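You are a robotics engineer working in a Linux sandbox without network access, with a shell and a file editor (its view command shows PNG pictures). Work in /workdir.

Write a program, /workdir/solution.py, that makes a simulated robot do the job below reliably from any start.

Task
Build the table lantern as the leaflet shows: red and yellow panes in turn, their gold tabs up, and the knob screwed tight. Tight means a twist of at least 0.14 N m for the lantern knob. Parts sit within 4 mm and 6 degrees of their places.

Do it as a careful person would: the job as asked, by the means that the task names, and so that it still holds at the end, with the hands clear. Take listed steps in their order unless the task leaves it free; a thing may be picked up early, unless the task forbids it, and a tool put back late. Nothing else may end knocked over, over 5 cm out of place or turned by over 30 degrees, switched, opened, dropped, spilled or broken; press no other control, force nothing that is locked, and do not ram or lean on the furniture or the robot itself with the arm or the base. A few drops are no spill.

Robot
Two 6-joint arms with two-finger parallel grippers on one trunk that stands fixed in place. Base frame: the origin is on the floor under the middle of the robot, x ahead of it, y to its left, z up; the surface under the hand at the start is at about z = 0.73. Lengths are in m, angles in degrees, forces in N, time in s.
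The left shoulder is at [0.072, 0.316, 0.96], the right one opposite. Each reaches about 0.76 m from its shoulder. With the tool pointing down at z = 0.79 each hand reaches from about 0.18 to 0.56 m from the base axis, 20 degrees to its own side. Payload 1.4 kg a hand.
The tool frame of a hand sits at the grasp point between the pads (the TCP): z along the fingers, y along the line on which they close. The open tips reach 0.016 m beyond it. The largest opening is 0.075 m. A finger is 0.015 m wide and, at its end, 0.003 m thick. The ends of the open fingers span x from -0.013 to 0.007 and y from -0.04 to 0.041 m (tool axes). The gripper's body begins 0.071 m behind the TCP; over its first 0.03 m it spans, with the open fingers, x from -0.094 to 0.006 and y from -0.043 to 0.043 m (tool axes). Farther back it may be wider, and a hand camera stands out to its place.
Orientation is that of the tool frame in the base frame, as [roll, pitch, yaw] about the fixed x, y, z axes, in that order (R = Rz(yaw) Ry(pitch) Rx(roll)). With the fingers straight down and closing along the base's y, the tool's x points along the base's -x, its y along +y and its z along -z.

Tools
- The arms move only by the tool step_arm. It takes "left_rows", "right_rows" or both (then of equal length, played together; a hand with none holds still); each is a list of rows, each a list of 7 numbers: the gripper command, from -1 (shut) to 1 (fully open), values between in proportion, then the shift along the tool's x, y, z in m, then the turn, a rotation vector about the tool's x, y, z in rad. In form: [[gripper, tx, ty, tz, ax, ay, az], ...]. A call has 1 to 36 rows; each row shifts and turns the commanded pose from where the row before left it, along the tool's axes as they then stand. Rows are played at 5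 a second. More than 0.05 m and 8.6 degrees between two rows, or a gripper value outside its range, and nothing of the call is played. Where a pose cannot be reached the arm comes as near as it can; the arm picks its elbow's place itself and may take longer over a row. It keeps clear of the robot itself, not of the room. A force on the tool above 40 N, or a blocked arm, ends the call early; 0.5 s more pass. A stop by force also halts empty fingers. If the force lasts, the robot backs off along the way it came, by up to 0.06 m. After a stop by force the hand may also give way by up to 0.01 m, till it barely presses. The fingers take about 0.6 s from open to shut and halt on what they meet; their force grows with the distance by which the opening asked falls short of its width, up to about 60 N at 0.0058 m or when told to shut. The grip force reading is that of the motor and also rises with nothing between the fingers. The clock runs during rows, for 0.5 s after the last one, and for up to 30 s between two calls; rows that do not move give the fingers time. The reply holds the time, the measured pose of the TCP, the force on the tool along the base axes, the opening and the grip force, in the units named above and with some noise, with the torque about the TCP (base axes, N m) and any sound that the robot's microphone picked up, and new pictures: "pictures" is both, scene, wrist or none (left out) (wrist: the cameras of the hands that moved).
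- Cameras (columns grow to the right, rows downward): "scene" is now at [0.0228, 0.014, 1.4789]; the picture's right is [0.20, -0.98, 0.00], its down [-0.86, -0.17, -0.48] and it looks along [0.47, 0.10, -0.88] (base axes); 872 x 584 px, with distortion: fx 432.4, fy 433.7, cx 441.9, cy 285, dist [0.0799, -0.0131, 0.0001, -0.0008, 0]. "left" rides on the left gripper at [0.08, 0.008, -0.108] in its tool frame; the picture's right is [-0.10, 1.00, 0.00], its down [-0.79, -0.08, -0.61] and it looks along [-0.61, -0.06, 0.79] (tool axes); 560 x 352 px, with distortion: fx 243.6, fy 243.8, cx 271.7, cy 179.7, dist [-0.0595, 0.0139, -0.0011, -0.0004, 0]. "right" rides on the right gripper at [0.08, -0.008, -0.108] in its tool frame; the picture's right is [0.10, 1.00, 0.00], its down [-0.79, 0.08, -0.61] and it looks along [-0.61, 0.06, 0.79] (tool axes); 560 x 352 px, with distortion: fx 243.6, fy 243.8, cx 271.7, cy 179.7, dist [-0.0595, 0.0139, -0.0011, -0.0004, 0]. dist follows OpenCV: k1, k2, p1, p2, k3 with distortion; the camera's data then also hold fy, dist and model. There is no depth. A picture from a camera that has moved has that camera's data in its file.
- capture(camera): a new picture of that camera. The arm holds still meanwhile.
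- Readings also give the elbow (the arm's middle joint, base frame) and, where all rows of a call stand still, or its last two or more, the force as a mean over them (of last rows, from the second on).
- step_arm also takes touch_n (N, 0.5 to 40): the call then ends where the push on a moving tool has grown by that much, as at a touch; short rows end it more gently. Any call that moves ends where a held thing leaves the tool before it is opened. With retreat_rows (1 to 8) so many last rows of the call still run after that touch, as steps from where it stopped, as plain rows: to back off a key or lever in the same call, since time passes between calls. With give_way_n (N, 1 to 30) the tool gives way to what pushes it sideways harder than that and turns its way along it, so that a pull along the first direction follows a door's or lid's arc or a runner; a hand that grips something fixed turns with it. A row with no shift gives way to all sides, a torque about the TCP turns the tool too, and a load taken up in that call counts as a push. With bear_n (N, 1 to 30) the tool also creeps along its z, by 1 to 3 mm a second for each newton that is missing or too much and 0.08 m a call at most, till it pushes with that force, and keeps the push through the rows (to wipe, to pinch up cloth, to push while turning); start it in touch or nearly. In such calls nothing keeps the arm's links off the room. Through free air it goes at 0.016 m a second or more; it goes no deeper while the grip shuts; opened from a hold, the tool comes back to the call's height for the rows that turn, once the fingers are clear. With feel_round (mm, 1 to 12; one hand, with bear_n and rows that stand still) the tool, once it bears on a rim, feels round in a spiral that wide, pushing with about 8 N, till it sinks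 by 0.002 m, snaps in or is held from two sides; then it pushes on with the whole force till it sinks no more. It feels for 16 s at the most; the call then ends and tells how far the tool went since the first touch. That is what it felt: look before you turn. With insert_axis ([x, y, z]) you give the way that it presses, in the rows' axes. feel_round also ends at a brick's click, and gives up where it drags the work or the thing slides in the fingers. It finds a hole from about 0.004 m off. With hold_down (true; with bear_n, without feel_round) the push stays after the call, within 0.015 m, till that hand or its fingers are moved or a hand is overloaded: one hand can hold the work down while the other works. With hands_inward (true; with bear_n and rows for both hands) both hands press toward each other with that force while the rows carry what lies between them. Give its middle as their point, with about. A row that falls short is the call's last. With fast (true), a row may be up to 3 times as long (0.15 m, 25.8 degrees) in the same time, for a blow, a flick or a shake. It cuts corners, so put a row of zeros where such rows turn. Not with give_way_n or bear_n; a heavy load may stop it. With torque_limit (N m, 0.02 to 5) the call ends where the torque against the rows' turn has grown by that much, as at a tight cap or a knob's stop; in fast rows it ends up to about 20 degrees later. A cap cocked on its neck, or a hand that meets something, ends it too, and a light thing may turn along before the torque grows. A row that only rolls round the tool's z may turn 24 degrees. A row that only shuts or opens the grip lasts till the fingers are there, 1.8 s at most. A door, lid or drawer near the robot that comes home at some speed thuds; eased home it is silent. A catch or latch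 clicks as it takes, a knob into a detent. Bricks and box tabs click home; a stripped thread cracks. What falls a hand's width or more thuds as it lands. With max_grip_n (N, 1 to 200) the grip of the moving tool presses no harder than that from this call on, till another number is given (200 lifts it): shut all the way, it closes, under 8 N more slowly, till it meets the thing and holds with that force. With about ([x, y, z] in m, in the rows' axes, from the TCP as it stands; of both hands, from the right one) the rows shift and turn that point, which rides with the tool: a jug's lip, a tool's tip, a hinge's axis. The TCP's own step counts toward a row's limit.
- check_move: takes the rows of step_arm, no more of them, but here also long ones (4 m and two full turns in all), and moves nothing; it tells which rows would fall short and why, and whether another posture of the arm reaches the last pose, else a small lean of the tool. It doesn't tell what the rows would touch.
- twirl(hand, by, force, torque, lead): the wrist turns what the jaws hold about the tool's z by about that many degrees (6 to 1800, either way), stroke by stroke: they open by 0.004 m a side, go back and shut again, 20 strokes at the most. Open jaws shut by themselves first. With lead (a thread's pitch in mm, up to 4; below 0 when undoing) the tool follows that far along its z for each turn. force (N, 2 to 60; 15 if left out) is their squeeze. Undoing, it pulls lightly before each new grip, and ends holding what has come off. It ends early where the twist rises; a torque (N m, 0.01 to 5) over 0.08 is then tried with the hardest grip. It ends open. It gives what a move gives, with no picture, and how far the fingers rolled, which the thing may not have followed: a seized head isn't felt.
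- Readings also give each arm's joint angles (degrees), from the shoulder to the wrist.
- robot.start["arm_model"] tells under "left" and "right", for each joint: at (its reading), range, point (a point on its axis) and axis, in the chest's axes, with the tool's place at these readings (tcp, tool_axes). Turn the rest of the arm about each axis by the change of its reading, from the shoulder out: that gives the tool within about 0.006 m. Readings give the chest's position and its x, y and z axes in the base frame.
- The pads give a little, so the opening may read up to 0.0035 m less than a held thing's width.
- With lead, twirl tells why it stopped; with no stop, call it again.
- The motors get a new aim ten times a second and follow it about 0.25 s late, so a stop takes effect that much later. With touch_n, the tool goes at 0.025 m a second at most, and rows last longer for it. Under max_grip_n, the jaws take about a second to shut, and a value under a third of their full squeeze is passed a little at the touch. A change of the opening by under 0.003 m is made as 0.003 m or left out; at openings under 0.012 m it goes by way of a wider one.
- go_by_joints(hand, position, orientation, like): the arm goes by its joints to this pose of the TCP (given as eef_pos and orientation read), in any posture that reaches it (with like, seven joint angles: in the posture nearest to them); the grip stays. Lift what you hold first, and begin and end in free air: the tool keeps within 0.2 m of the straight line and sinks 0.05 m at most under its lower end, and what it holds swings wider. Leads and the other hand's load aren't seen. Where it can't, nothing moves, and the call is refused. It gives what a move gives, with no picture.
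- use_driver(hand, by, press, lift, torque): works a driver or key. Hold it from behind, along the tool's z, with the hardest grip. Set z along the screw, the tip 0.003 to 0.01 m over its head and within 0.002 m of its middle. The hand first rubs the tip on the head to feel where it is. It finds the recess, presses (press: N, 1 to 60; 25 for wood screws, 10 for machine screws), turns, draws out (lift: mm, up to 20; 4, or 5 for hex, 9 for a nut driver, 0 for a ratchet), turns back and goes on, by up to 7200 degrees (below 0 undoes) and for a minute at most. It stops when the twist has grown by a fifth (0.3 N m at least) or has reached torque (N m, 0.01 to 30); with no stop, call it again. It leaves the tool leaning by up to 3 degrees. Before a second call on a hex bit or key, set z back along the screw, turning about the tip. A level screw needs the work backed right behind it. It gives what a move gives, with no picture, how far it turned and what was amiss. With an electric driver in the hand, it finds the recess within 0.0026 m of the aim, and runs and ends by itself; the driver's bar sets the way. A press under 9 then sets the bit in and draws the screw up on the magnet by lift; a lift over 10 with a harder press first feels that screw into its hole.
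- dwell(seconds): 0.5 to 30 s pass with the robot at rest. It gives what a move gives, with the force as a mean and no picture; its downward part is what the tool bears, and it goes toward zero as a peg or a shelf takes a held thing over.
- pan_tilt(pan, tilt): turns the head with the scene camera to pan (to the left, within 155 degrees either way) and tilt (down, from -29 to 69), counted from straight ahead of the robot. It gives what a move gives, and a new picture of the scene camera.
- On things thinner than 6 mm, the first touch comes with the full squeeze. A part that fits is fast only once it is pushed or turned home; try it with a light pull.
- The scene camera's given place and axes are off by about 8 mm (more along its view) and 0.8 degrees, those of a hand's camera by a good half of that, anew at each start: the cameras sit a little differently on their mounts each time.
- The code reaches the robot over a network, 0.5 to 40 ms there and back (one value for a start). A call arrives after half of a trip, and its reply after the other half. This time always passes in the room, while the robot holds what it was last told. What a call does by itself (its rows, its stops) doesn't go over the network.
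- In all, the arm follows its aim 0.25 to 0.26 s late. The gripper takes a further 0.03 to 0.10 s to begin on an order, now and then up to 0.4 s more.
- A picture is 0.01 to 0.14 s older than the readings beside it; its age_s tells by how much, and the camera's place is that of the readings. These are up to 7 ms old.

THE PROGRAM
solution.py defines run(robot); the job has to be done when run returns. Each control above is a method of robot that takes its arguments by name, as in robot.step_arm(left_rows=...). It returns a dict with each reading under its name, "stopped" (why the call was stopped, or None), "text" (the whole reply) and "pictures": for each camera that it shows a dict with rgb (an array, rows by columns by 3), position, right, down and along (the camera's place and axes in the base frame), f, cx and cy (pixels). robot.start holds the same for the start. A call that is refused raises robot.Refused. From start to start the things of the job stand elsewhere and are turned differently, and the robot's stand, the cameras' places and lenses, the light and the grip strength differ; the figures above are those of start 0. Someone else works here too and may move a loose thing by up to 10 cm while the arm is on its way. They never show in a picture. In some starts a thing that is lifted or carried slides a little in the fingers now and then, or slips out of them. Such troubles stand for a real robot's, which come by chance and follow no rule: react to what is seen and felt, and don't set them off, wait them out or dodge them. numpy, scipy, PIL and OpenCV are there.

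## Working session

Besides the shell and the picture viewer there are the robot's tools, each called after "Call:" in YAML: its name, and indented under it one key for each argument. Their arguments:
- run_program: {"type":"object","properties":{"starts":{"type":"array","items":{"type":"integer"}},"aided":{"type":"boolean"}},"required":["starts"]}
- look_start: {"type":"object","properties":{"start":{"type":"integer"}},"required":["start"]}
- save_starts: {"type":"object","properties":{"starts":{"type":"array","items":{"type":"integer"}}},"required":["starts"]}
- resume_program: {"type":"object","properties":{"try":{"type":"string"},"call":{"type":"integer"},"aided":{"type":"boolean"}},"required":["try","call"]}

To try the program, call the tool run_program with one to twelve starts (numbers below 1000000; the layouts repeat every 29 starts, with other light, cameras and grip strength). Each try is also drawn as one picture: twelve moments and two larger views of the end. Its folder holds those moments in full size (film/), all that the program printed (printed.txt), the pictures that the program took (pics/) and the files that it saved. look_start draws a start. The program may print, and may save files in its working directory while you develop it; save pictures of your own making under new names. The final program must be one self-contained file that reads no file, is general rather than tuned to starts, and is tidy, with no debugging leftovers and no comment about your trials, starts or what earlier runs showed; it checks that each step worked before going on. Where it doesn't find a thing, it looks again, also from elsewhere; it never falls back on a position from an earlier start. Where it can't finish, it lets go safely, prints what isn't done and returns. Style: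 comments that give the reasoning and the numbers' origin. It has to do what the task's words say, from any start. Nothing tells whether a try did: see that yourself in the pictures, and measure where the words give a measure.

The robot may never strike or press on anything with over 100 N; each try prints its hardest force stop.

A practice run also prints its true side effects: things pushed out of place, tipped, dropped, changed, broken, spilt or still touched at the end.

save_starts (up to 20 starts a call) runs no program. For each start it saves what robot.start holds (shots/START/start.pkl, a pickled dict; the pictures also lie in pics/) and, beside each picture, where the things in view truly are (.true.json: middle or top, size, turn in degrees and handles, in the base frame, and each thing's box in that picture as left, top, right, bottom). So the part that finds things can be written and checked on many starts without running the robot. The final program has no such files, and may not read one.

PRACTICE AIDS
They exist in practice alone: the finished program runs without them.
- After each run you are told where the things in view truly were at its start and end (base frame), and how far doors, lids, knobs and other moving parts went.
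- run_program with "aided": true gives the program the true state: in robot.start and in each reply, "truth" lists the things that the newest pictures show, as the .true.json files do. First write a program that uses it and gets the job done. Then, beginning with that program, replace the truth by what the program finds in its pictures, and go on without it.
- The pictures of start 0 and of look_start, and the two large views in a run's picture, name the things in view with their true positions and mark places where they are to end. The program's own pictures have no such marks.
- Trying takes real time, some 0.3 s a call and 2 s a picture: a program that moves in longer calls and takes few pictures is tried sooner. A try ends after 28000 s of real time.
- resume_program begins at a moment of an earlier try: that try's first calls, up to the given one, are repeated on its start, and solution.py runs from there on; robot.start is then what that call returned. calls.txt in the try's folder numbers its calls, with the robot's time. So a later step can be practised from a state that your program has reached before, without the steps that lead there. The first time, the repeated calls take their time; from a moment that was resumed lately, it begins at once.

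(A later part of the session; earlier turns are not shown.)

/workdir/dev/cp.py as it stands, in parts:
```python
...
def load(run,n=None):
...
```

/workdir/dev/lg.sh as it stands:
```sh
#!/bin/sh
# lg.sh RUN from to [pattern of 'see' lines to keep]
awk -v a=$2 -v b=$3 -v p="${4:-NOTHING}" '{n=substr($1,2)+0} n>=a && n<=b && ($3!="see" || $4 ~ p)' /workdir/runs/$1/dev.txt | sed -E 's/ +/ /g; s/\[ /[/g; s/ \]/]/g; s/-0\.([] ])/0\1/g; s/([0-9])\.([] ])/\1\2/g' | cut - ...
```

```bash
cd /workdir; python3 - <<'E'
import pickle,numpy as np
np.set_printoptions(precision=1,suppress=True,linewidth=200)
d=pickle.load(open('/tmp/sk.pkl','rb'))
P=[o for o in d if o['name']=='pane']
print(len(P))
# distribution of z miss in first line step
for idx in (0,1,2):
    m=np.array([[s['miss'] for s in o['steps'] if s['miss'] is not None][idx] for o in P if len([s for s in o['steps'] if s['miss'] is not None])>idx])
    print(idx,'z miss pct',np.percentile(m[:,2],[5,25,50,75,90,95,99]),'ori',np.percentile(np.hypot(m[:,3],m[:,4]),[50,90,95,99]))
for o in P:
    L=[s for s in o['steps'] if s['miss'] is not None]
    if any(s['miss'][2]>2.8 for s in L) or len(o['steps'])-len(L)>1:
        print(o['run'],o['ok'],' | '.join('%d dz%.1f %s'%(s['n'],s['move'][2],'' if s['miss'] is None else 'm%.1f xy%.1f o%.1f F%.0f'%(s['miss'][2],np.hypot(*s['miss'][:2]),np.hypot(*s['miss'][3:5]),s['F'][2])) for s in o['steps']))
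E
```

```text
143
0 z miss pct [-0.7  0.1  0.7  1.4  2.2  2.8  4.6] ori [0.1 0.4 0.4 0.7]
1 z miss pct [-0.8  0.   0.5  1.1  1.6  2.2  3.2] ori [0.2 0.3 0.4 0.5]
2 z miss pct [-1.7 -0.4  0.5  1.4  2.1  2.5  3.7] ori [0.1 0.4 0.4 0.7]
030_start1 True 322 dz-5.7  | 323 dz-6.3  | 324 dz-14.5 m1.1 xy0.7 o0.4 F2 | 325 dz-39.0 m0.8 xy0.4 o0.1 F2 | 326 dz-40.8 m-0.7 xy0.9 o0.2 F1 | 327 dz-21.6 m0.0 xy0.5 o0.1 F2 | 328 dz-5.3 m0.7 xy0.5 o0.1 F2 | 329 dz-5.6 m0.4 xy0.4 o0.1 F2
030_start1 True 468 dz-8.7  | 469 dz-5.1 m3.4 xy0.6 o0.4 F-0 | 470 dz-19.9 m-0.5 xy0.7 o0.0 F-1 | 471 dz-41.2 m-1.3 xy0.4 o0.1 F2 | 472 dz-39.5 m0.6 xy0.2 o0.3 F2 | 473 dz-15.3 m-1.5 xy0.4 o0.2 F1 | 474 dz-7.1 m-1.2 xy0.6 o0.1 F1 | 475 dz-2.1 m1.7 xy0.2 o0.3 F2
030_start10 True 309 dz-7.7  | 310 dz-6.1 m0.3 xy0.4 o0.1 F2 | 311 dz-18.1 m0.5 xy0.4 o0.1 F3 | 312 dz-39.8 m0.3 xy0.8 o0.1 F-0 | 313 dz-40.3 m-0.2 xy1.0 o0.1 F2 | 314 dz-15.8 m0.9 xy0.7 o0.2 F1 | 315 dz-5.9 m0.1 xy1.3 o0.1 F2 | 316 dz-3.1 m2.9 xy0.1 o0.0 F2 | 317 dz-4.3 m0.1 xy0.2 o0.1 F2
030_start10 True 385 dz-6.9  | 386 dz-8.0 m1.3 xy0.1 o0.2 F3 | 387 dz-24.3 m1.2 xy0.3 o0.1 F1 | 388 dz-36.7 m3.3 xy0.9 o0.1 F2 | 389 dz-39.2 m0.8 xy0.4 o0.1 F2 | 390 dz-9.9 m1.1 xy0.5 o0.0 F2 | 391 dz-6.2 m-0.2 xy0.5 o0.0 F1 | 392 dz-4.9 m1.1 xy0.8 o0.1 F0
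030_start10 True 501 dz-4.2  | 502 dz-4.1  | 503 dz-9.4 m0.7 xy0.8 o0.2 F-1 | 504 dz-28.1 m0.9 xy0.5 o0.1 F1 | 505 dz-40.0 m0.1 xy0.4 o0.1 F2 | 506 dz-37.5 m2.3 xy1.2 o0.5 F2 | 507 dz-3.8 m2.2 xy0.6 o0.1 F1 | 508 dz-4.4 m1.6 xy0.6 o0.5 F1 | 509 dz-3.9 m2.1 xy0.5 o0.4 F1 | 510 dz-3.5 m0.9 xy0.3 o0.4 F2
032_start38 True 469 dz-9.0  | 470 dz-8.8 m1.6 xy0.3 o0.2 F4 | 471 dz-27.8 m1.2 xy1.0 o0.1 F3 | 472 dz-38.5 m1.4 xy0.4 o0.1 F2 | 473 dz-38.2 m2.2 xy0.6 o0.4 F1 | 474 dz-3.0 m3.0 xy1.0 o0.3 F2 | 475 dz-6.7 m-0.8 xy0.6 o0.1 F0 | 476 dz-3.2 m2.9 xy0.7 o0.3 F2 | 477 dz-3.2 m1.8 xy1.3 o0.3 F4
033_start62 True 471 dz-6.6  | 472 dz-6.7  | 473 dz-16.0 m0.5 xy0.5 o0.2 F3 | 474 dz-39.6 m0.4 xy0.3 o0.1 F3 | 475 dz-39.9 m0.5 xy0.8 o0.2 F1 | 476 dz-20.4 m0.5 xy1.0 o0.3 F2 | 477 dz-4.3 m1.7 xy0.5 o0.6 F2 | 478 dz-6.5 m-0.4 xy0.4 o0.2 F2
033_start62 True 506 dz-4.2  | 507 dz-6.8  | 508 dz-11.1 m1.5 xy0.5 o0.1 F2 | 509 dz-35.2 m0.6 xy0.8 o0.1 F2 | 510 dz-38.4 m2.1 xy0.6 o0.2 F3 | 511 dz-32.3 m1.9 xy0.2 o0.4 F1 | 512 dz-4.3 m1.6 xy0.3 o0.1 F2 | 513 dz-3.9 m2.1 xy0.3 o0.1 F3 | 514 dz-3.2 m2.0 xy0.4 o0.1 F2
033_start67 True 324 dz-3.9  | 325 dz-9.3  | 326 dz-18.6 m0.6 xy0.7 o0.1 F2 | 327 dz-39.9 m0.1 xy0.7 o0.1 F2 | 328 dz-40.2 m0.0 xy0.9 o0.0 F2 | 329 dz-16.0 m0.6 xy0.2 o0.1 F1 | 330 dz-8.0 m-2.0 xy0.4 o0.1 F1 | 331 dz-2.3 m1.7 xy0.9 o0.5 F3
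033_start67 True 361 dz-7.0  | 362 dz-3.7  | 363 dz-9.2 m2.4 xy0.4 o0.1 F2 | 364 dz-29.5 m1.0 xy0.5 o0.1 F1 | 365 dz-37.4 m2.9 xy0.7 o0.1 F2 | 366 dz-37.6 m2.4 xy1.0 o0.0 F2 | 367 dz-7.1 m-1.1 xy0.6 o0.3 F2 | 368 dz-3.7 m2.2 xy0.8 o0.5 F1 | 369 dz-5.2 m0.9 xy0.8 o0.1 F1
033_start67 True 400 dz-6.0  | 401 dz-3.7 m2.0 xy0.4 o0.3 F3 | 402 dz-12.4 m1.3 xy0.5 o0.2 F1 | 403 dz-36.4 m2.2 xy0.5 o0.2 F2 | 404 dz-35.7 m4.3 xy0.8 o0.4 F2 | 405 dz-33.7 m0.0 xy0.9 o0.2 F2 | 406 dz-5.3 m0.7 xy0.7 o0.1 F1 | 407 dz-4.8 m1.2 xy0.9 o0.1 F1
033_start67 True 436 dz-9.7  | 437 dz-5.5 m2.6 xy0.1 o0.2 F3 | 438 dz-16.7 m3.4 xy0.7 o0.2 F2 | 439 dz-38.2 m1.7 xy0.3 o0.4 F3 | 440 dz-38.6 m1.8 xy0.1 o0.1 F1 | 441 dz-21.3 m0.5 xy0.4 o0.1 F0 | 442 dz-4.3 m1.6 xy0.3 o0.1 F2 | 443 dz-5.9 m0.2 xy0.1 o0.1 F2
033_start67 True 473 dz-7.2  | 474 dz-7.2  | 475 dz-14.8 m2.8 xy0.6 o0.1 F1 | 476 dz-39.9 m0.2 xy0.2 o0.0 F2 | 477 dz-39.5 m0.5 xy0.4 o0.1 F2 | 478 dz-19.8 m1.7 xy0.9 o0.4 F1 | 479 dz-5.0 m1.0 xy0.5 o0.1 F1 | 480 dz-4.1 m1.8 xy0.5 o0.1 F2 | 481 dz-3.1 m1.0 xy0.0 o0.0 F1
033_start71 True 474 dz-4.4  | 475 dz-5.7  | 476 dz-15.2 m-0.3 xy1.0 o0.1 F2 | 477 dz-37.7 m2.3 xy1.1 o0.3 F2 | 478 dz-39.4 m0.7 xy0.4 o0.1 F1 | 479 dz-25.2 m0.2 xy0.4 o0.2 F2 | 480 dz-5.8 m0.2 xy0.7 o0.1 F1 | 481 dz-5.8 m0.1 xy0.8 o0.1 F2
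033_start71 True 513 dz-3.7  | 514 dz-3.3  | 515 dz-10.1 m0.6 xy0.5 o0.2 F4 | 516 dz-30.7 m0.2 xy0.1 o0.4 F1 | 517 dz-38.4 m1.5 xy0.9 o0.4 F2 | 518 dz-38.3 m1.7 xy0.9 o0.4 F2 | 519 dz-7.5 m-1.6 xy0.4 o0.1 F1 | 520 dz-4.5 m1.4 xy0.6 o0.4 F1
033_start71 True 553 dz-5.6  | 554 dz-5.9 m0.1 xy0.5 o0.1 F0 | 555 dz-14.6 m2.2 xy0.7 o0.2 F2 | 556 dz-39.1 m0.8 xy0.4 o0.2 F1 | 557 dz-38.1 m2.0 xy0.5 o0.2 F2 | 558 dz-23.0 m1.6 xy0.2 o0.2 F2 | 559 dz-4.4 m1.5 xy0.4 o0.3 F1 | 560 dz-2.9 m3.0 xy0.4 o0.2 F2 | 561 dz-3.2 m2.6 xy0.1 o0.2 F3 | 562 dz-2.4 m0.2 xy0.1 o0.1 F0
033_start72 True 377 dz-7.0  | 378 dz-7.0  | 379 dz-16.3 m0.6 xy0.1 o0.2 F3 | 380 dz-39.1 m0.9 xy0.8 o0.2 F2 | 381 dz-40.1 m0.3 xy0.4 o0.2 F2 | 382 dz-20.0 m0.8 xy0.3 o0.2 F2 | 383 dz-5.8 m0.2 xy0.1 o0.1 F1 | 384 dz-5.1 m0.9 xy0.0 o0.1 F2
033_start72 True 530 dz-1.8  | 531 dz-5.8  | 532 dz-4.4 m3.3 xy0.4 o0.4 F3 | 533 dz-14.8 m2.4 xy0.2 o0.4 F2 | 534 dz-40.3 m-0.2 xy0.3 o0.2 F2 | 535 dz-38.1 m2.1 xy0.3 o0.4 F2 | 536 dz-20.0 m3.0 xy0.4 o0.9 F2 | 537 dz-2.6 m3.6 xy0.5 o0.5 F-2 | 538 dz-6.1 m4.5 xy0.9 o0.8 F3 | 539 dz-3.6 m2.8 xy0.4 o0.2 F0 | 540 dz-0.5 m2.2 xy0.6 o0.3 F1
033_start76 True 442 dz-6.3  | 443 dz-7.4  | 444 dz-17.6 m0.6 xy0.4 o0.1 F2 | 445 dz-39.4 m0.6 xy0.2 o0.1 F1 | 446 dz-39.8 m0.7 xy0.6 o0.2 F2 | 447 dz-18.7 m0.2 xy1.0 o0.1 F2 | 448 dz-7.4 m-1.4 xy0.5 o0.1 F0 | 449 dz-4.1 m-0.0 xy0.6 o0.2 F1
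033_start76 True 534 dz-7.0  | 535 dz-1.6 m3.8 xy0.5 o0.6 F4 | 536 dz-14.7 m-1.0 xy1.0 o0.2 F2 | 537 dz-32.0 m5.5 xy0.6 o0.8 F2 | 538 dz-38.2 m2.3 xy1.6 o0.7 F2 | 539 dz-34.1 m2.0 xy1.5 o0.5 F2 | 540 dz-4.6 m1.1 xy1.0 o0.7 F2 | 541 dz-4.4 m1.7 xy1.2 o0.3 F2 | 542 dz-2.5 m1.9 xy1.3 o0.4 F2
033_start77 True 440 dz-5.7  | 441 dz-6.8  | 442 dz-11.9 m-0.1 xy0.7 o0.2 F4 | 443 dz-37.9 m-0.6 xy0.8 o0.2 F2 | 444 dz-40.7 m0.3 xy0.7 o0.2 F2 | 445 dz-27.8 m0.9 xy0.2 o0.2 F2 | 446 dz-5.3 m0.5 xy0.6 o0.2 F1 | 447 dz-5.4 m0.6 xy0.7 o0.2 F2
033_start83 True 497 dz-6.9  | 498 dz-2.2 m3.5 xy0.1 o0.6 F3 | 499 dz-11.1 m-2.0 xy0.4 o0.1 F2 | 500 dz-29.8 m1.1 xy0.5 o0.3 F-4 | 501 dz-39.9 m0.5 xy1.2 o0.1 F3 | 502 dz-40.2 m-0.3 xy0.9 o0.1 F2 | 503 dz-6.8 m-0.8 xy0.9 o0.3 F1 | 504 dz-2.5 m1.7 xy0.7 o0.4 F4
034_start29 False 460 dz-8.1  | 461 dz-1.0 m5.4 xy0.7 o0.8 F4 | 462 dz-2.3 m10.8 xy9.8 o3.0 F6
034_start30 True 326 dz-9.1  | 327 dz-7.8 m1.2 xy0.2 o0.1 F3 | 328 dz-26.9 m-0.3 xy1.1 o0.4 F3 | 329 dz-36.4 m3.6 xy0.4 o0.4 F1 | 330 dz-41.6 m-1.1 xy1.1 o0.0 F2 | 331 dz-7.6 m-0.5 xy0.6 o0.1 F2 | 332 dz-6.5 m-0.5 xy1.5 o0.1 F2 | 333 dz-4.3 m0.2 xy0.5 o0.1 F1
034_start30 True 440 dz-8.7  | 441 dz-13.2 m-0.4 xy0.9 o0.1 F0 | 442 dz-37.0 m2.9 xy0.7 o0.3 F-0 | 443 dz-43.8 m-3.2 xy1.3 o0.1 F0 | 444 dz-27.6 m-3.9 xy0.9 o0.3 F1 | 445 dz-8.6 m-2.6 xy0.8 o0.1 F2
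034_start37 True 541 dz-9.8  | 542 dz-0.5 m5.2 xy0.8 o0.8 F4 | 543 dz-11.6 m2.6 xy0.2 o0.6 F2 | 544 dz-28.5 m3.7 xy0.6 o0.8 F4 | 545 dz-37.8 m2.7 xy1.4 o0.4 F1 | 546 dz-38.3 m1.7 xy0.8 o0.4 F2 | 547 dz-5.5 m0.5 xy0.3 o0.2 F1 | 548 dz-2.5 m3.3 xy0.9 o0.5 F1 | 549 dz-3.3 m2.6 xy0.8 o0.4 F1 | 550 dz-2.8 m1.9 xy0.6 o0.4 F2
034_start39 True 483 dz-4.0  | 484 dz-7.5  | 485 dz-14.5 m1.8 xy0.9 o0.1 F2 | 486 dz-38.1 m1.9 xy0.8 o0.2 F2 | 487 dz-40.4 m-0.2 xy0.9 o0.5 F1 | 488 dz-23.4 m0.4 xy1.3 o0.5 F1 | 489 dz-5.6 m0.3 xy1.6 o0.2 F2 | 490 dz-5.2 m0.8 xy0.8 o0.3 F1
034_start39 False 521 dz-5.0  | 522 dz-5.1 m0.9 xy0.5 o0.3 F-2 | 523 dz-16.0 m-0.6 xy0.9 o0.2 F2 | 524 dz-38.7 m1.4 xy0.2 o0.1 F2 | 525 dz-39.7 m0.3 xy0.5 o0.0 F3 | 526 dz-22.2 m0.8 xy0.3 o0.2 F2 | 527 dz-6.3 m-0.3 xy1.2 o0.1 F2 | 528 dz-0.3 m5.4 xy3.0 o0.4 F4 | 529 dz-0.1 m10.0 xy5.9 o1.8 F7
034_start39 False 535 dz-8.3  | 536 dz-8.4 m1.7 xy0.7 o0.7 F3 | 537 dz-24.9 m1.1 xy0.3 o0.3 F2 | 538 dz-40.1 m-0.1 xy0.5 o0.2 F2 | 539 dz-40.2 m-0.3 xy0.4 o0.2 F3 | 540 dz-6.7 m0.2 xy0.6 o0.1 F2 | 541 dz-5.7 m0.3 xy1.1 o0.1 F2 | 542 dz-0.5 m5.2 xy2.9 o0.7 F6 | 543 dz-0.5 m9.5 xy4.7 o1.7 F7
034_start39 False 551 dz-7.0  | 552 dz-7.2 m2.4 xy0.3 o0.2 F2 | 553 dz-21.2 m2.2 xy0.8 o0.1 F2 | 554 dz-40.3 m-0.1 xy1.0 o0.1 F2 | 555 dz-38.9 m1.1 xy1.0 o0.2 F2 | 556 dz-12.6 m0.5 xy0.6 o0.2 F2 | 557 dz-4.9 m1.1 xy1.1 o0.3 F1 | 558 dz-1.8 m4.0 xy2.6 o0.7 F5 | 559 dz-0.3 m9.5 xy4.6 o1.8 F6
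034_start39 True 565 dz-6.9  | 566 dz-5.7 m0.8 xy0.8 o0.3 F1 | 567 dz-16.4 m1.0 xy0.7 o0.0 F1 | 568 dz-39.6 m0.6 xy0.9 o0.2 F2 | 569 dz-39.0 m0.9 xy0.7 o0.0 F2 | 570 dz-20.8 m0.4 xy0.4 o0.1 F2 | 571 dz-5.5 m0.5 xy0.6 o0.1 F3 | 572 dz-3.3 m2.6 xy1.4 o0.4 F4 | 573 dz-0.1 m2.8 xy1.3 o0.4 F2 | 574 dz-0.1 m7.3 xy3.3 o1.1 F6
034_start40 True 371 dz-3.2  | 372 dz-5.9  | 373 dz-13.8 m0.8 xy0.6 o0.2 F3 | 374 dz-40.0 m-0.3 xy0.7 o0.3 F3 | 375 dz-40.9 m-0.4 xy0.8 o0.1 F2 | 376 dz-23.9 m-1.1 xy0.1 o0.1 F1 | 377 dz-7.8 m-1.7 xy0.1 o0.1 F2 | 378 dz-2.4 m0.2 xy0.2 o0.1 F2
034_start40 True 448 dz-5.7  | 449 dz-8.5  | 450 dz-18.9 m0.6 xy0.2 o0.2 F3 | 451 dz-38.8 m1.2 xy0.8 o0.2 F2 | 452 dz-38.5 m1.9 xy0.4 o0.2 F3 | 453 dz-18.2 m1.0 xy0.5 o0.0 F1 | 454 dz-4.5 m1.5 xy0.4 o0.1 F1 | 455 dz-4.6 m1.4 xy0.3 o0.1 F3 | 456 dz-2.7 m0.6 xy0.4 o0.1 F2
034_start44 True 504 dz-6.4  | 505 dz-8.2  | 506 dz-19.3 m-0.5 xy0.1 o0.4 F2 | 507 dz-41.6 m-1.4 xy0.9 o0.2 F1 | 508 dz-41.3 m-1.1 xy0.6 o0.1 F2 | 509 dz-13.5 m-0.9 xy0.4 o0.2 F2 | 510 dz-6.3 m-0.4 xy0.6 o0.3 F1 | 511 dz-2.4 m1.8 xy1.4 o0.4 F4
```

```bash
cd /workdir; python3 - <<'E'
import pickle,numpy as np
np.set_printoptions(precision=1,suppress=True,linewidth=200)
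d=pickle.load(open('/tmp/sk.pkl','rb'))
L=dict(pane=147,post=92,candle=55,crown=10,roof=79,knob=11)
from collections import Counter
cnt=Counter()
for o in d:
    S=o['steps']
    for i,s in enumerate(S):
        tip=s['move'][:3]+np.cross(np.radians(s['move'][3:]),[0,0,-L[o['name']]])
        s['skid']=np.hypot(*tip[:2])
        s['stall']=s['miss'] is not None and -s['move'][2]<0.4*(s['miss'][2]-s['move'][2])
    first=[i for i,s in enumerate(S) if s['stall']]
    cnt[o['name'],'n']+=1
    if first:
        cnt[o['name'],'stall']+=1
        i=first[0]; rest=-sum(s['move'][2] for s in S[i+1:])
        if rest>2.2 or not o['ok']:
            print(o['run'],o['name'],o['ok'],' | '.join('%d dz%.1f m%.1f sk%.1f'%(s['n'],s['move'][2],s['miss'][2] if s['miss'] is not None else -9,s['skid']) for s in S[i:i+3]))
print(cnt)
for k in L:
    sk=[s['skid'] for o in d if o['name']==k for s in o['steps'] if s['miss'] is not None and not s['stall']]
    print(k,np.percentile(sk,[50,90,99]), 'stalled',np.percentile([s['skid'] for o in d if o['name']==k for s in o['steps'] if s['stall']] or [0],[50,90,99]))
E
```

```text
029_start4 post True 205 dz-1.8 m4.1 sk1.9 | 206 dz-8.6 m2.4 sk0.5 | 207 dz1.1 m3.1 sk0.6
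033_start76 pane True 535 dz-1.6 m3.8 sk0.6 | 536 dz-14.7 m-1.0 sk1.1 | 537 dz-32.0 m5.5 sk2.3
033_start83 pane True 498 dz-2.2 m3.5 sk1.4 | 499 dz-11.1 m-2.0 sk1.1 | 500 dz-29.8 m1.1 sk0.8
034_start29 pane False 461 dz-1.0 m5.4 sk2.3 | 462 dz-2.3 m10.8 sk15.1
034_start37 pane True 542 dz-0.5 m5.2 sk3.2 | 543 dz-11.6 m2.6 sk1.3 | 544 dz-28.5 m3.7 sk1.0
034_start39 pane False 528 dz-0.3 m5.4 sk2.6 | 529 dz-0.1 m10.0 sk7.0
034_start39 pane False 542 dz-0.5 m5.2 sk4.0 | 543 dz-0.5 m9.5 sk4.6
034_start39 pane False 558 dz-1.8 m4.0 sk2.8 | 559 dz-0.3 m9.5 sk5.1
034_start93 roof True 575 dz-1.8 m3.1 sk2.5 | 576 dz-6.8 m-0.6 sk0.8
Counter({('post', 'n'): 172, ('pane', 'n'): 143, ('post', 'stall'): 41, ('candle', 'n'): 29, ('crown', 'n'): 28, ('knob', 'n'): 22, ('roof', 'n'): 21, ('pane', 'stall'): 13, ('knob', 'stall'): 8, ('crown', 'stall'): 6, ('candle', 'stall'): 3, ('roof', 'stall'): 2})
pane [1.  2.2 3.3] stalled [ 2.4  5.7 13.7]
post [0.8 1.6 2.1] stalled [0.4 1.  1.7]
candle [1.4 2.3 3. ] stalled [0.9 1.  1. ]
crown [1.  2.1 3.4] stalled [0.6 1.6 2.3]
roof [1.  2.2 3.4] stalled [2.  2.4 2.5]
knob [1.2 1.6 2. ] stalled [1.1 1.9 4.1]
```

```bash
cd /workdir; python3 - <<'E'
import pickle,numpy as np
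np.set_printoptions(precision=1,suppress=True,linewidth=200)
d=pickle.load(open('/tmp/sk.pkl','rb'))
for o in d:
    S=[s for s in o['steps'] if s['miss'] is None]
    if (len(S)>1 and (np.abs(S[1]['dq'][2:]).max()>0.55 or np.abs(S[0]['dq'][2:]).max()>0.55)) or not o['ok']:
        print(o['run'],o['name'],o['ok'],' | '.join('%d dz%.1f dq%s'%(s['n'],s['move'][2],s['dq']) for s in S))
print(sum(len([s for s in o['steps'] if s['miss'] is None])>1 for o in d))
E
```

```text
029_start5 post True 200 dz-7.0 dq[ 0.   1.1  0.   0.1 -0.2  0.   0.1] | 201 dz-5.8 dq[-0.1  1.3  0.  -0.1 -0.7  0.1 -0.1]
030_start10 post True 238 dz-5.4 dq[-0.1  1.1  0.  -0.1  0.  -0.1 -0.1] | 239 dz-5.7 dq[ 0.   1.4  0.  -0.1 -0.7 -0.1  0.1]
030_start7 post True 104 dz-3.0 dq[ 0.   0.1  0.   0.4 -0.3  0.1  0. ] | 105 dz-4.6 dq[ 0.   0.4  0.   0.3 -0.7  0.   0. ]
033_start71 post False 134 dz-3.8 dq[-0.1  0.4  0.   0.   0.   0.   0.1] | 135 dz-0.2 dq[ 0.   0.1  0.   0.   0.   0.  -0.1]
033_start72 post True 236 dz-6.3 dq[ 0.   0.7  0.   0.3 -0.3  0.   0. ] | 237 dz-5.4 dq[ 0.1  0.8  0.   0.2 -0.8  0.   0. ]
033_start72 post True 269 dz-5.4 dq[-0.1  0.8  0.   0.   0.1 -0.1  0. ] | 270 dz-3.8 dq[ 0.   0.9  0.  -0.1 -0.6  0.   0. ]
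034_start29 pane False 460 dz-8.1 dq[ 0.   1.1  0.  -0.1  0.   0.1  0. ]
034_start39 post True 204 dz-5.0 dq[0.2 0.8 0.  0.1 0.  0.1 0. ] | 205 dz-5.0 dq[ 0.   1.   0.  -0.1 -0.7 -0.1  0. ]
034_start39 pane False 521 dz-5.0 dq[ 0.1  1.   0.   0.1 -0.2  0.   0. ]
034_start39 pane False 535 dz-8.3 dq[ 0.   1.4  0.   0.  -0.1  0.   0. ]
034_start39 pane False 551 dz-7.0 dq[ 0.1  1.2  0.   0.  -0.1  0.   0. ]
034_start39 knob False 646 dz-3.0 dq[ 0.1  0.2  0.   0.2 -0.2  0.1 -0.1] | 647 dz-0.9 dq[ 0.   0.2  0.   0.  -0.3  0.   0. ]
034_start44 post True 107 dz-6.5 dq[0.1 1.  0.  0.  0.1 0.1 0. ] | 108 dz-3.4 dq[-0.1  0.6  0.   0.  -0.6  0.   0. ]
034_start44 post True 173 dz-6.0 dq[-0.3  1.   0.   0.2 -0.3 -0.2 -0.1] | 174 dz-5.3 dq[-0.1  1.2  0.  -0.1 -0.6  0.  -0.1]
034_start44 post True 209 dz-5.3 dq[ 0.   1.2  0.   0.1 -0.2 -0.1 -0.1] | 210 dz-5.2 dq[ 0.   1.4  0.  -0.2 -0.7 -0.1 -0.2]
54
```

```bash
cd /workdir; W=200 dev/lg.sh 034_start39 512 580 "pane[0-5]|crown" | grep -v "line to" | cut -c1-200 | head -60
```

```text
[514 842s] see crown True r#512 0.74/1001 l#513 0.84/462 s#514 0.51/129 r#512 0.75/1000 l#513 0.85/459 s#514 0.51/129 d [0 0 0 0 0 0] 
[514 842s] see pane5 True r#512 0.79/529 l#513 0.88/627 s#514 0.66/46 d [-0.2 -0.9 1.6 -0.2 0.1 1.2] 
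[518 845s] see crown True r#516 0.72/953 l#517 0.79/537 s#518 0.54/131 r#516 0.73/957 l#517 0.79/535 s#518 0.55/131 d [0 0 0 0 0 0] 
[518 845s] see pane5 True r#516 0.78/554 l#517 0.83/627 s#518 0.94/29 d [-0.1 0.1 0.1 0 0 0.2] 
[520 848s] settle [-0.2 -0.8 -1.4] -> [0.2 -0.3 1] max 0.4 in 2
[520 848s] > sink pane5 crown [0 73.6 -129] yaw 180.0 tilt 0.0
[529 866s] < sink False rel [-2.9 10 9.9 1.8 0.3 -0.1]
[533 874s] see crown True r#531 0.74/937 l#532 0.77/548 s#533 0.52/128 r#531 0.75/943 l#532 0.77/548 s#533 0.51/128 d [0 0 0 0 0 0] 
[533 874s] see pane5 True r#531 0.75/549 l#532 0.93/610 s#533 0.44/27 d [-3.3 7.3 0.2 2.9 1.3 0.4] 
[534 876s] settle [3.6 -5.9 0.1] -> [-0.5 0 0.1] max 0.6 in 1
[534 876s] > sink pane5 crown [0 73.6 -129] yaw 180.0 tilt 0.0
[543 894s] < sink False rel [-3 8.2 9.3 1.5 0.6 -0.3]
[547 901s] see crown True r#545 0.69/937 l#546 0.80/489 s#547 0.50/128 r#545 0.70/941 l#546 0.80/489 s#547 0.49/128 d [0 0 0 0 0 0] 
[547 901s] see pane5 True r#545 0.78/555 l#546 0.77/592 s#547 0.56/27 r#545 0.79/551 l#546 0.79/592 s#547 0.50/27 d [-2.4 5.2 0.1 2 0.9 0.3] 
[550 906s] settle [2.4 -3.5 1] -> [0.6 -0.1 1.2] max 0.6 in 3
[550 906s] > sink pane5 crown [0 73.6 -129] yaw 180.0 tilt 0.0
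[559 924s] < sink False rel [-2.9 8.5 9.3 1.7 0.6 -0.3]
[563 932s] see crown True r#561 0.73/940 l#562 0.77/431 s#563 0.45/125 r#561 0.72/945 l#562 0.77/423 s#563 0.49/127 d [0 0 0 0 0 0] 
[563 932s] see pane5 True r#561 0.76/551 l#562 0.58/585 s#563 0.70/26 r#561 0.79/558 l#562 0.91/587 s#563 0.72/26 d [-1.1 2.5 -2.9 1 0.4 0.1] 
[564 934s] settle [1.4 -3.4 3.2] -> [0.5 -0.2 -0.1] max 0.6 in 1
[564 934s] > sink pane5 crown [0 73.6 -129] yaw 180.0 tilt 0.0
[574 953s] < sink True rel [-1.9 5.9 7 1.1 0.3 0]
[577 953s] see crown True r#575 0.33/838 l#576 0.50/661 s#577 0.35/98 r#575 0.77/853 l#576 0.56/648 s#577 0.35/99 d [2 -2.3 0 0 0 -0.4] 
[577 953s] see pane5 True r#575 0.72/46 l#576 0.82/500 d [-0.1 0.2 -0.1 0.1 0.1 0] 
[577 953s] > let_go left
```

```bash
cd /workdir; W=200 dev/lg.sh 034_start39 498 512 | cut -c1-160 | head -20; W=200 dev/lg.sh 034_start39 521 530 | cut -c1-160;  W=200 dev/lg.sh 034_start39 570 590 "pane|crown"| cut -c1-200; S=1.6 RAW=1 python3 dev/ov.py 034_start39 575 576
```

```text
[499 813s] < insert None rel [-1.3 1.2 0 0.3 0 1.2]
[499 813s] CHECKPOINT 499 cpu 187
[499 813s] > add_one [pane0 pane1 pane2 pane3 pane4 pane5]
[500 813s] > watch right [379.5 149.1 922.1] 0.4363 2.012 [] []
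[501 818s] < watch True q [62 0 110 20 14 14] d 0.28
[501 818s] > take pane5 plan(left w60)
[504 827s] line to [624.9 499.1 920.2] miss [-0.5 -0.6 1.9 0.1 -0.6 -0.1] F [0 0 2] w 0.0 gap 72.1
[506 829s] line to [625.3 499.5 895] miss [-1.3 -0.4 -2.4 0 0.2 0.1] F [3 2 2] w 0.0 gap 72.1
[507 830s] settle [1.3 0.4 2.4] -> [1 0.5 1.9] max 1.0 in 1
[509 833s] shut 20 gap 59.5
[510 836s] line to [623.7 498.5 931] miss [0.8 0.1 -1.5 0 0.1 -0.1] F [0 1 -4] w 0.3 gap 59.5
[511 842s] > insert pane5 crown [0 73.6 -129] yaw 180.0 tilt 0.0
[522 852s] line to [377.5 156.6 1035.5] miss [0.4 0.3 0.9 -0.1 -0.3 0] F [0 1 -2] w 0.3 gap 59.5
[523 854s] line to [377.5 156.6 1021] miss [0.9 0.2 -0.6 -0.1 -0.2 0.1] F [2 0 2] w 0.3 gap 59.5
[524 856s] line to [377.5 156.6 980.4] miss [0.2 0.1 1.4 0 -0.1 0] F [0 0 2] w 0.3 gap 59.5
[525 858s] line to [377.5 156.6 941.9] miss [0 0.5 0.3 0 0 0.1] F [1 1 3] w 0.3 gap 59.5
[526 861s] line to [377.5 156.6 919.1] miss [0.2 -0.2 0.8 0 0.2 0.1] F [1 0 2] w 0.3 gap 59.5
[527 863s] line to [377.5 156.6 913.9] miss [1.1 -0.4 -0.3 0 -0.1 0] F [0 1 2] w 0.3 gap 59.5
[528 864s] line to [377.5 156.6 907.6] miss [2.8 -1.1 5.4 -0.2 -0.3 -0.1] F [0 0 4] w 0.3 gap 59.5
[529 866s] line to [377.5 156.6 902.6] miss [4.3 -4.1 10 -1.5 -1 0] F [1 1 7] w 0.3 gap 59.5
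[529 866s] < sink False rel [-2.9 10 9.9 1.8 0.3 -0.1]
[530 874s] line to [376.2 156.9 1048.6] miss [0.3 -0.8 -0.9 -0.2 0.2 0] F [-6 0 -5] w 0.3 gap 59.5
[570 948s] line to [377.5 156.6 921.1] miss [0.4 0.2 0.4 0.1 0 0.1] F [0 0 2] w 0.3 gap 59.5
[571 949s] line to [377.5 156.6 915.4] miss [0.6 -0.1 0.5 0 -0.1 0.1] F [1 1 3] w 0.3 gap 59.5
[572 951s] line to [377.5 156.6 909.9] miss [0.9 -1.1 2.6 -0.4 -0.2 0] F [2 2 4] w 0.3 gap 59.5
[573 952s] line to [377.5 156.6 909.6] miss [1 -0.9 2.8 -0.3 -0.2 0.1] F [-2 1 2] w 0.3 gap 59.5
[574 953s] line to [377.5 156.6 904.6] miss [2.4 -2.3 7.3 -0.9 -0.7 0] F [0 2 6] w 0.3 gap 59.5
[574 953s] < sink True rel [-1.9 5.9 7 1.1 0.3 0]
[577 953s] see crown True r#575 0.33/838 l#576 0.50/661 s#577 0.35/98 r#575 0.77/853 l#576 0.56/648 s#577 0.35/99 d [2 -2.3 0 0 0 -0.4] 
[577 953s] see pane5 True r#575 0.72/46 l#576 0.82/500 d [-0.1 0.2 -0.1 0.1 0.1 0] 
[577 953s] > let_go left
[580 959s] line to [380.4 154.4 942.5] miss [0.2 -0.4 -0.3 0 0.2 0] F [0 1 -3] w 0.0 gap 72.5
[583 959s] see crown True r#581 0.61/920 l#582 0.64/1187 s#583 0.32/104 r#581 0.75/885 l#582 0.67/1197 s#583 0.39/103 d [-1.8 2.2 0 0 0 0.1] 
[583 959s] see pane5 True r#581 0.77/136 l#582 0.49/430 r#581 0.67/99 l#582 0.55/430 d [0.1 0.1 0.1 0 0 0.1] 
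[583 959s] < insert None rel [-0.1 0 0.1 0 0 0.1]
[583 959s] CHECKPOINT 583 cpu 201
[583 959s] > add_one [roof]
[584 959s] > watch left [411.7 82.3 927.9] 0.4363 -2.192 [] []
[586 965s] < watch True q [-16 -26 112 55 20 22] d 0.33
[586 965s] > take roof plan(right w30)
[590 973s] line to [552.9 -310.4 839.5] miss [-0.2 0.8 -0.6 -0.1 0 0] F [0 0 2] w 0.0 gap 50.0
```

View /workdir/view/ov.png

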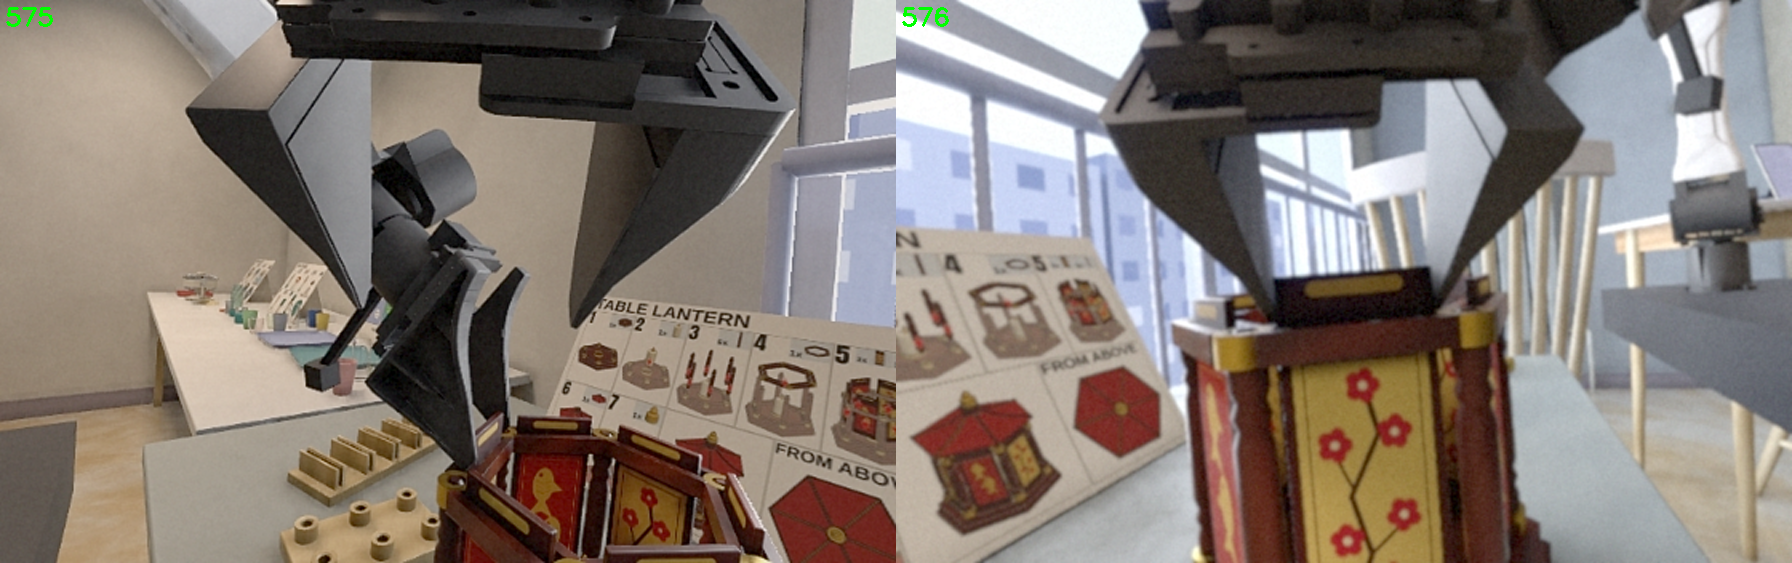

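```bash
cd /workdir; cat dev/rp.py dev/cp.py dev/lib.py dev/edit.py dev/full.py dev/events.py
```

```text
# replays a run's perception events with the present src: python3 dev/rp.py RUN [last call]  -> /tmp/rp/RUN/dev.txt
import sys,os,glob,pickle; sys.path.insert(0,'/workdir/dev')
from playback import Playback
for f in sorted(glob.glob('/workdir/src/*.py'))+['/workdir/dev/hooks.py']: exec(compile(open(f).read(),f,'exec'))
if os.environ.get('PATCH'): exec(open(os.environ['PATCH']).read())
def replay(name,upto=10**9):
    d='/tmp/rp/'+name+os.environ.get('TAG',''); os.makedirs(d,exist_ok=True); os.chdir(d)
    P=Playback(name); REC[0]=R=Rec(P); LOGF[0]=None; OBS.clear(); job=Job(R); T=job.things; arm=dict(left=job.left,right=job.right)
    cam=dict(left=job.left.camera,right=job.right.camera,scene=job.head); out=[]; fresh=False
    def view(n,c):
        v=View(P.reply(n)['pictures'][c]); v.n=n; return v
    def true(t,n):
        ts=[x for k in sorted(R.truth) if n-12<k<=n for x in R.truth[k] if t.name in x['name']]
        if not ts or t.name not in MID: return None
        m=apply(t.world(),mm(0,0,MID[t.name])); x=min(ts[::-1],key=lambda x:round(np.linalg.norm(x['centre']-m),2)); return m-x['centre'],wrap(yaw_of(t.world())-x['yaw']*DEG,60*DEG if t.name!='pane' else 90*DEG)
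    errs={}
    import re
    for nm,y in re.findall(r'\[5 \d+s\] +> find . scene (\w+)\n.*yaw (\S+)',open(P.run+'/dev.txt').read()):
        if nm in('foot','roof','crown','rack','stand'): getattr(job,nm).T=pose(turn=float(y)*DEG*Z)
    evs=pickle.load(open(P.run+'/ev.pkl','rb')); from collections import Counter; burst=Counter(e[1] for e in evs if e[0]=='seat')
    for e in evs:
        if e[0]=='seat' and burst[e[1]]>5: continue
        k,n,a=e[0],e[1],e[2:]; P.n=R.n=n
        if n>upto: break
        try:
            if k=='note': job.note(arm[a[0]],P.reply(n),a[1])
            elif k=='look':
                job.look([cam[c] for c in a[0]],[T[i] for i in a[1]]); fresh=True
                errs={i:true(T[i],R.n) for i in set(a[1])|{0}}
            elif k=='picture': job.picture(cam[a[0]])
            elif k=='survey':
                m=job.survey(view(*a),cam[a[1]])
                if m: out.append('<%d missing %s>'%(n,[t.name for t in m]))
            elif k=='find': job.find(view(*a[:2]),cam[a[1]],T[a[2]])
            elif k=='locate': job.locate([(cam[c],view(v,c)) for c,v in a[0]],T[a[1]])
            elif k=='find_table': job.find_table()
            elif k=='see_fingers': job.see_fingers(arm[a[0]],View(P.start['pictures'][a[0]]))
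            elif k=='count_in': job.count_in([T[i] for i in a[0]])
            elif k=='seat': T[a[0]].seat(T[a[1]],a[2])
            elif k=='lay': T[a[0]].lay(*a[1:])
            elif k=='lose': T[a[0]].lose()
            elif k=='loosen': job.belief.loosen(*a)
            elif k in('pass_to','grasped'): t=T[a[0]]; job.grasped(t,Plan(arm[a[1]],(list(t.kind.grips)+list(t.kind.side_grips))[a[2]],a[3],0))
            elif k=='sink' and fresh:
                t,b=T[a[0]],T[a[1]]; fresh=False; J=adjoint(inv(t.world()))@(t.jacobian()-b.jacobian()); sd=np.sqrt(np.diag(J@job.belief.cover@J.T))/spread(1,1)
                et,eb=errs.get(a[0]),errs.get(a[1])
                if et and eb:
                    e3=(et[0]-eb[0])/MM; RES.append(e3); out.append('%s@%d(%.1f %.1f %.1f%s)'%(t.name[:2],n,*e3,' y%.1f'%(wrap(et[1]-eb[1],30*DEG)/DEG) if t.kind.period else ''))
                    say('SINK',out[-1],'sd',sd.round(1))
        except Trouble as x: out.append('<%d %s>'%(n,x))
    pickle.dump(OBS,open('obs.pkl','wb'))
    if not os.environ.get('Q'): print(name,*out); print('  tints',[(len(p.tints),np.percentile(p.tints,[25,50,75]).round(2).tolist() if p.tints else 0) for p in T[6:12]])
    print(name,'rms',np.sqrt(np.mean(np.square(RES),axis=0)).round(2)); RES.clear()
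    return job
RES=[]
if __name__=='__main__':
    for a in sys.argv[1:]: replay(a.split(':')[0],*map(int,a.split(':')[1:]))
# load a checkpoint offline: from cp import *; job=load('030_start3',319)
import sys; sys.path.insert(0,'/workdir/dev')
import glob,io,zlib,pickle
import lib; from lib import *
def load(run,n=None):
    cps=pickle.load(open('/workdir/runs/%s/cps.pkl'%run,'rb'))
    if n is None: return sorted(cps)
    G=vars(lib)
    class U(pickle.Unpickler):
        def persistent_load(s,p):
            if p=='robot': return None
            k,v=p.split(':'); return G[v] if k=='class' else KINDS[v] if k=='kind' else KINDS[v].shape
    return U(io.BytesIO(zlib.decompress(cps[n]))).load()
import sys,pickle,glob,json,os,time
sys.path.insert(0,'/workdir/dev')
SRC=sorted(glob.glob('/workdir/src/*.py'))
for f in SRC: exec(compile(open(f).read(),f,'exec'))
from mont import mont
np.set_printoptions(precision=4,suppress=True,linewidth=190)
def draw(view,items,box=None,s=2,gamma=0.7,flip=False,hiders=(),skin=()):
    img=(255*view.rgb**gamma).astype('uint8')[...,::-1]
    x0,y0,x1,y1=box if box is not None else (0,0,view.width,view.height); x0=max(int(x0),0);y0=max(int(y0),0);x1=int(x1);y1=int(y1)
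    img=cv2.resize(img[y0:y1,x0:x1],None,fx=s,fy=s,interpolation=cv2.INTER_CUBIC)
    def dots(P,c):
        for u in (view.project(P)-[x0,y0]+0.5)*s-0.5: cv2.circle(img,(int(round(u[0]*8)),int(round(u[1]*8))),7 if s>2 else 3,c,-1,cv2.LINE_AA,3)
    for i,(sh,T) in enumerate(items):
        p,t=visible_edges(view,sh,T,[(a,b,-0.0003) for j,(a,b) in enumerate(items) if j!=i]+list(hiders))
        dots(apply(T,p),[(0,255,0),(255,255,0),(255,0,255)][i%3])
    for sh,T in skin:
        P=apply(T,sh.skin); dots(P[P[:,2]>0.03],(0,255,255))
    return img[::-1,::-1].copy() if flip else img
def shot(s): return pickle.load(open(f'/workdir/shots/{s}/start.pkl','rb'))
def shot_truth(s): return json.load(open(glob.glob(f'/workdir/shots/{s}/pics/*scene.true.json')[0]))['things']
def sub(f,a,b):
    f='/workdir/src/'+f+'.py' if '/' not in f else f
    s=open(f).read(); assert s.count(a)==1,(f,s.count(a),a); open(f,'w').write(s.replace(a,b))
def between(f,a,b,new):
    f='/workdir/src/'+f+'.py' if '/' not in f else f
    s=open(f).read(); i=s.index(a); j=s.index(b,i+1) if b else len(s); open(f,'w').write(s[:i]+new+s[j:])
run=harness(run)

# ---- perception events, for offline replay (dev/rp.py)
EV=[]; EVD=[0]; JOB=[None]
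def _ix(t): return JOB[0].things.index(t)
def recorded(cls,name,enc,nest=True):
    f=getattr(cls,name)
    def g(self,*a,**k):
        if isinstance(self,Job): JOB[0]=self
        if EVD[0]==0 and JOB[0] is not None: EV.append((name,REC[0].n,*enc(self,*a,**k)))
        EVD[0]+=nest
        try: return f(self,*a,**k)
        finally: EVD[0]-=nest
    setattr(cls,name,g)
def _vn(v): return getattr(v,'n',REC[0].n)
recorded(Job,'note',lambda s,arm,reply,path=():(arm.side,list(path)))
recorded(Job,'look',lambda s,cams,things:([c.name for c in cams],[_ix(t) for t in things]))
recorded(Job,'picture',lambda s,c:(c.name,))
recorded(Job,'survey',lambda s,v,c:(_vn(v),c.name))
recorded(Job,'find',lambda s,v,c,t:(_vn(v),c.name,_ix(t)))
recorded(Job,'locate',lambda s,views,t:([(c.name,_vn(v)) for c,v in views],_ix(t)))
recorded(Job,'find_table',lambda s:())
recorded(Job,'see_fingers',lambda s,arm,v:(arm.side,))
recorded(Job,'count_in',lambda s,parts:([_ix(t) for t in parts],))
recorded(Job,'sink',lambda s,t,base,seat:(_ix(t),_ix(base),seat),False)
recorded(Part,'seat',lambda s,parent,T:(_ix(s),_ix(parent),T))
recorded(Part,'lay',lambda s,T,a,b:(_ix(s),T,a,b))
recorded(Part,'lose',lambda s:(_ix(s),))
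recorded(Belief,'loosen',lambda s,block,cover:(block,cover))
def _gi(t,grip): return [g.width for g in list(t.kind.grips)+list(t.kind.side_grips) if True].index(grip.width) if tilt_of(t.world())<1 else len(t.kind.grips)
if hasattr(Job,'grasped'): recorded(Job,'grasped',lambda s,t,plan:(_ix(t),plan.arm.side,_gi(t,plan.grip),plan.hold))
else:
    def _take(job,t,plan,f=Job.take): job._plan=plan; f(job,t,plan)
    Job.take=_take
    recorded(Thing,'pass_to',lambda t,*a:(_ix(t),JOB[0]._plan.arm.side,_gi(t,JOB[0]._plan.grip),JOB[0]._plan.hold))
def dump(f=dump): f(); pickle.dump(EV,open('ev.pkl','wb')); EV.clear(); JOB[0]=None
```

```bash
cd /workdir; grep -n "CHECKPOINT" runs/034_start29/dev.txt | tail -8; S=1.5 RAW=1 C=2 python3 dev/ov.py 034_start29 484 485 499 500
```

```text
774:[366 578s] CHECKPOINT 366 cpu 142
843:[403 644s] CHECKPOINT 403 cpu 156
913:[439 704s] CHECKPOINT 439 cpu 168
992:[486 773s] CHECKPOINT 486 cpu 180
1055:[525 829s] CHECKPOINT 525 cpu 190
1144:[579 926s] CHECKPOINT 579 cpu 208
1201:[624 994s] CHECKPOINT 624 cpu 221
1375:[777 1274s] CHECKPOINT 777 cpu 232
```

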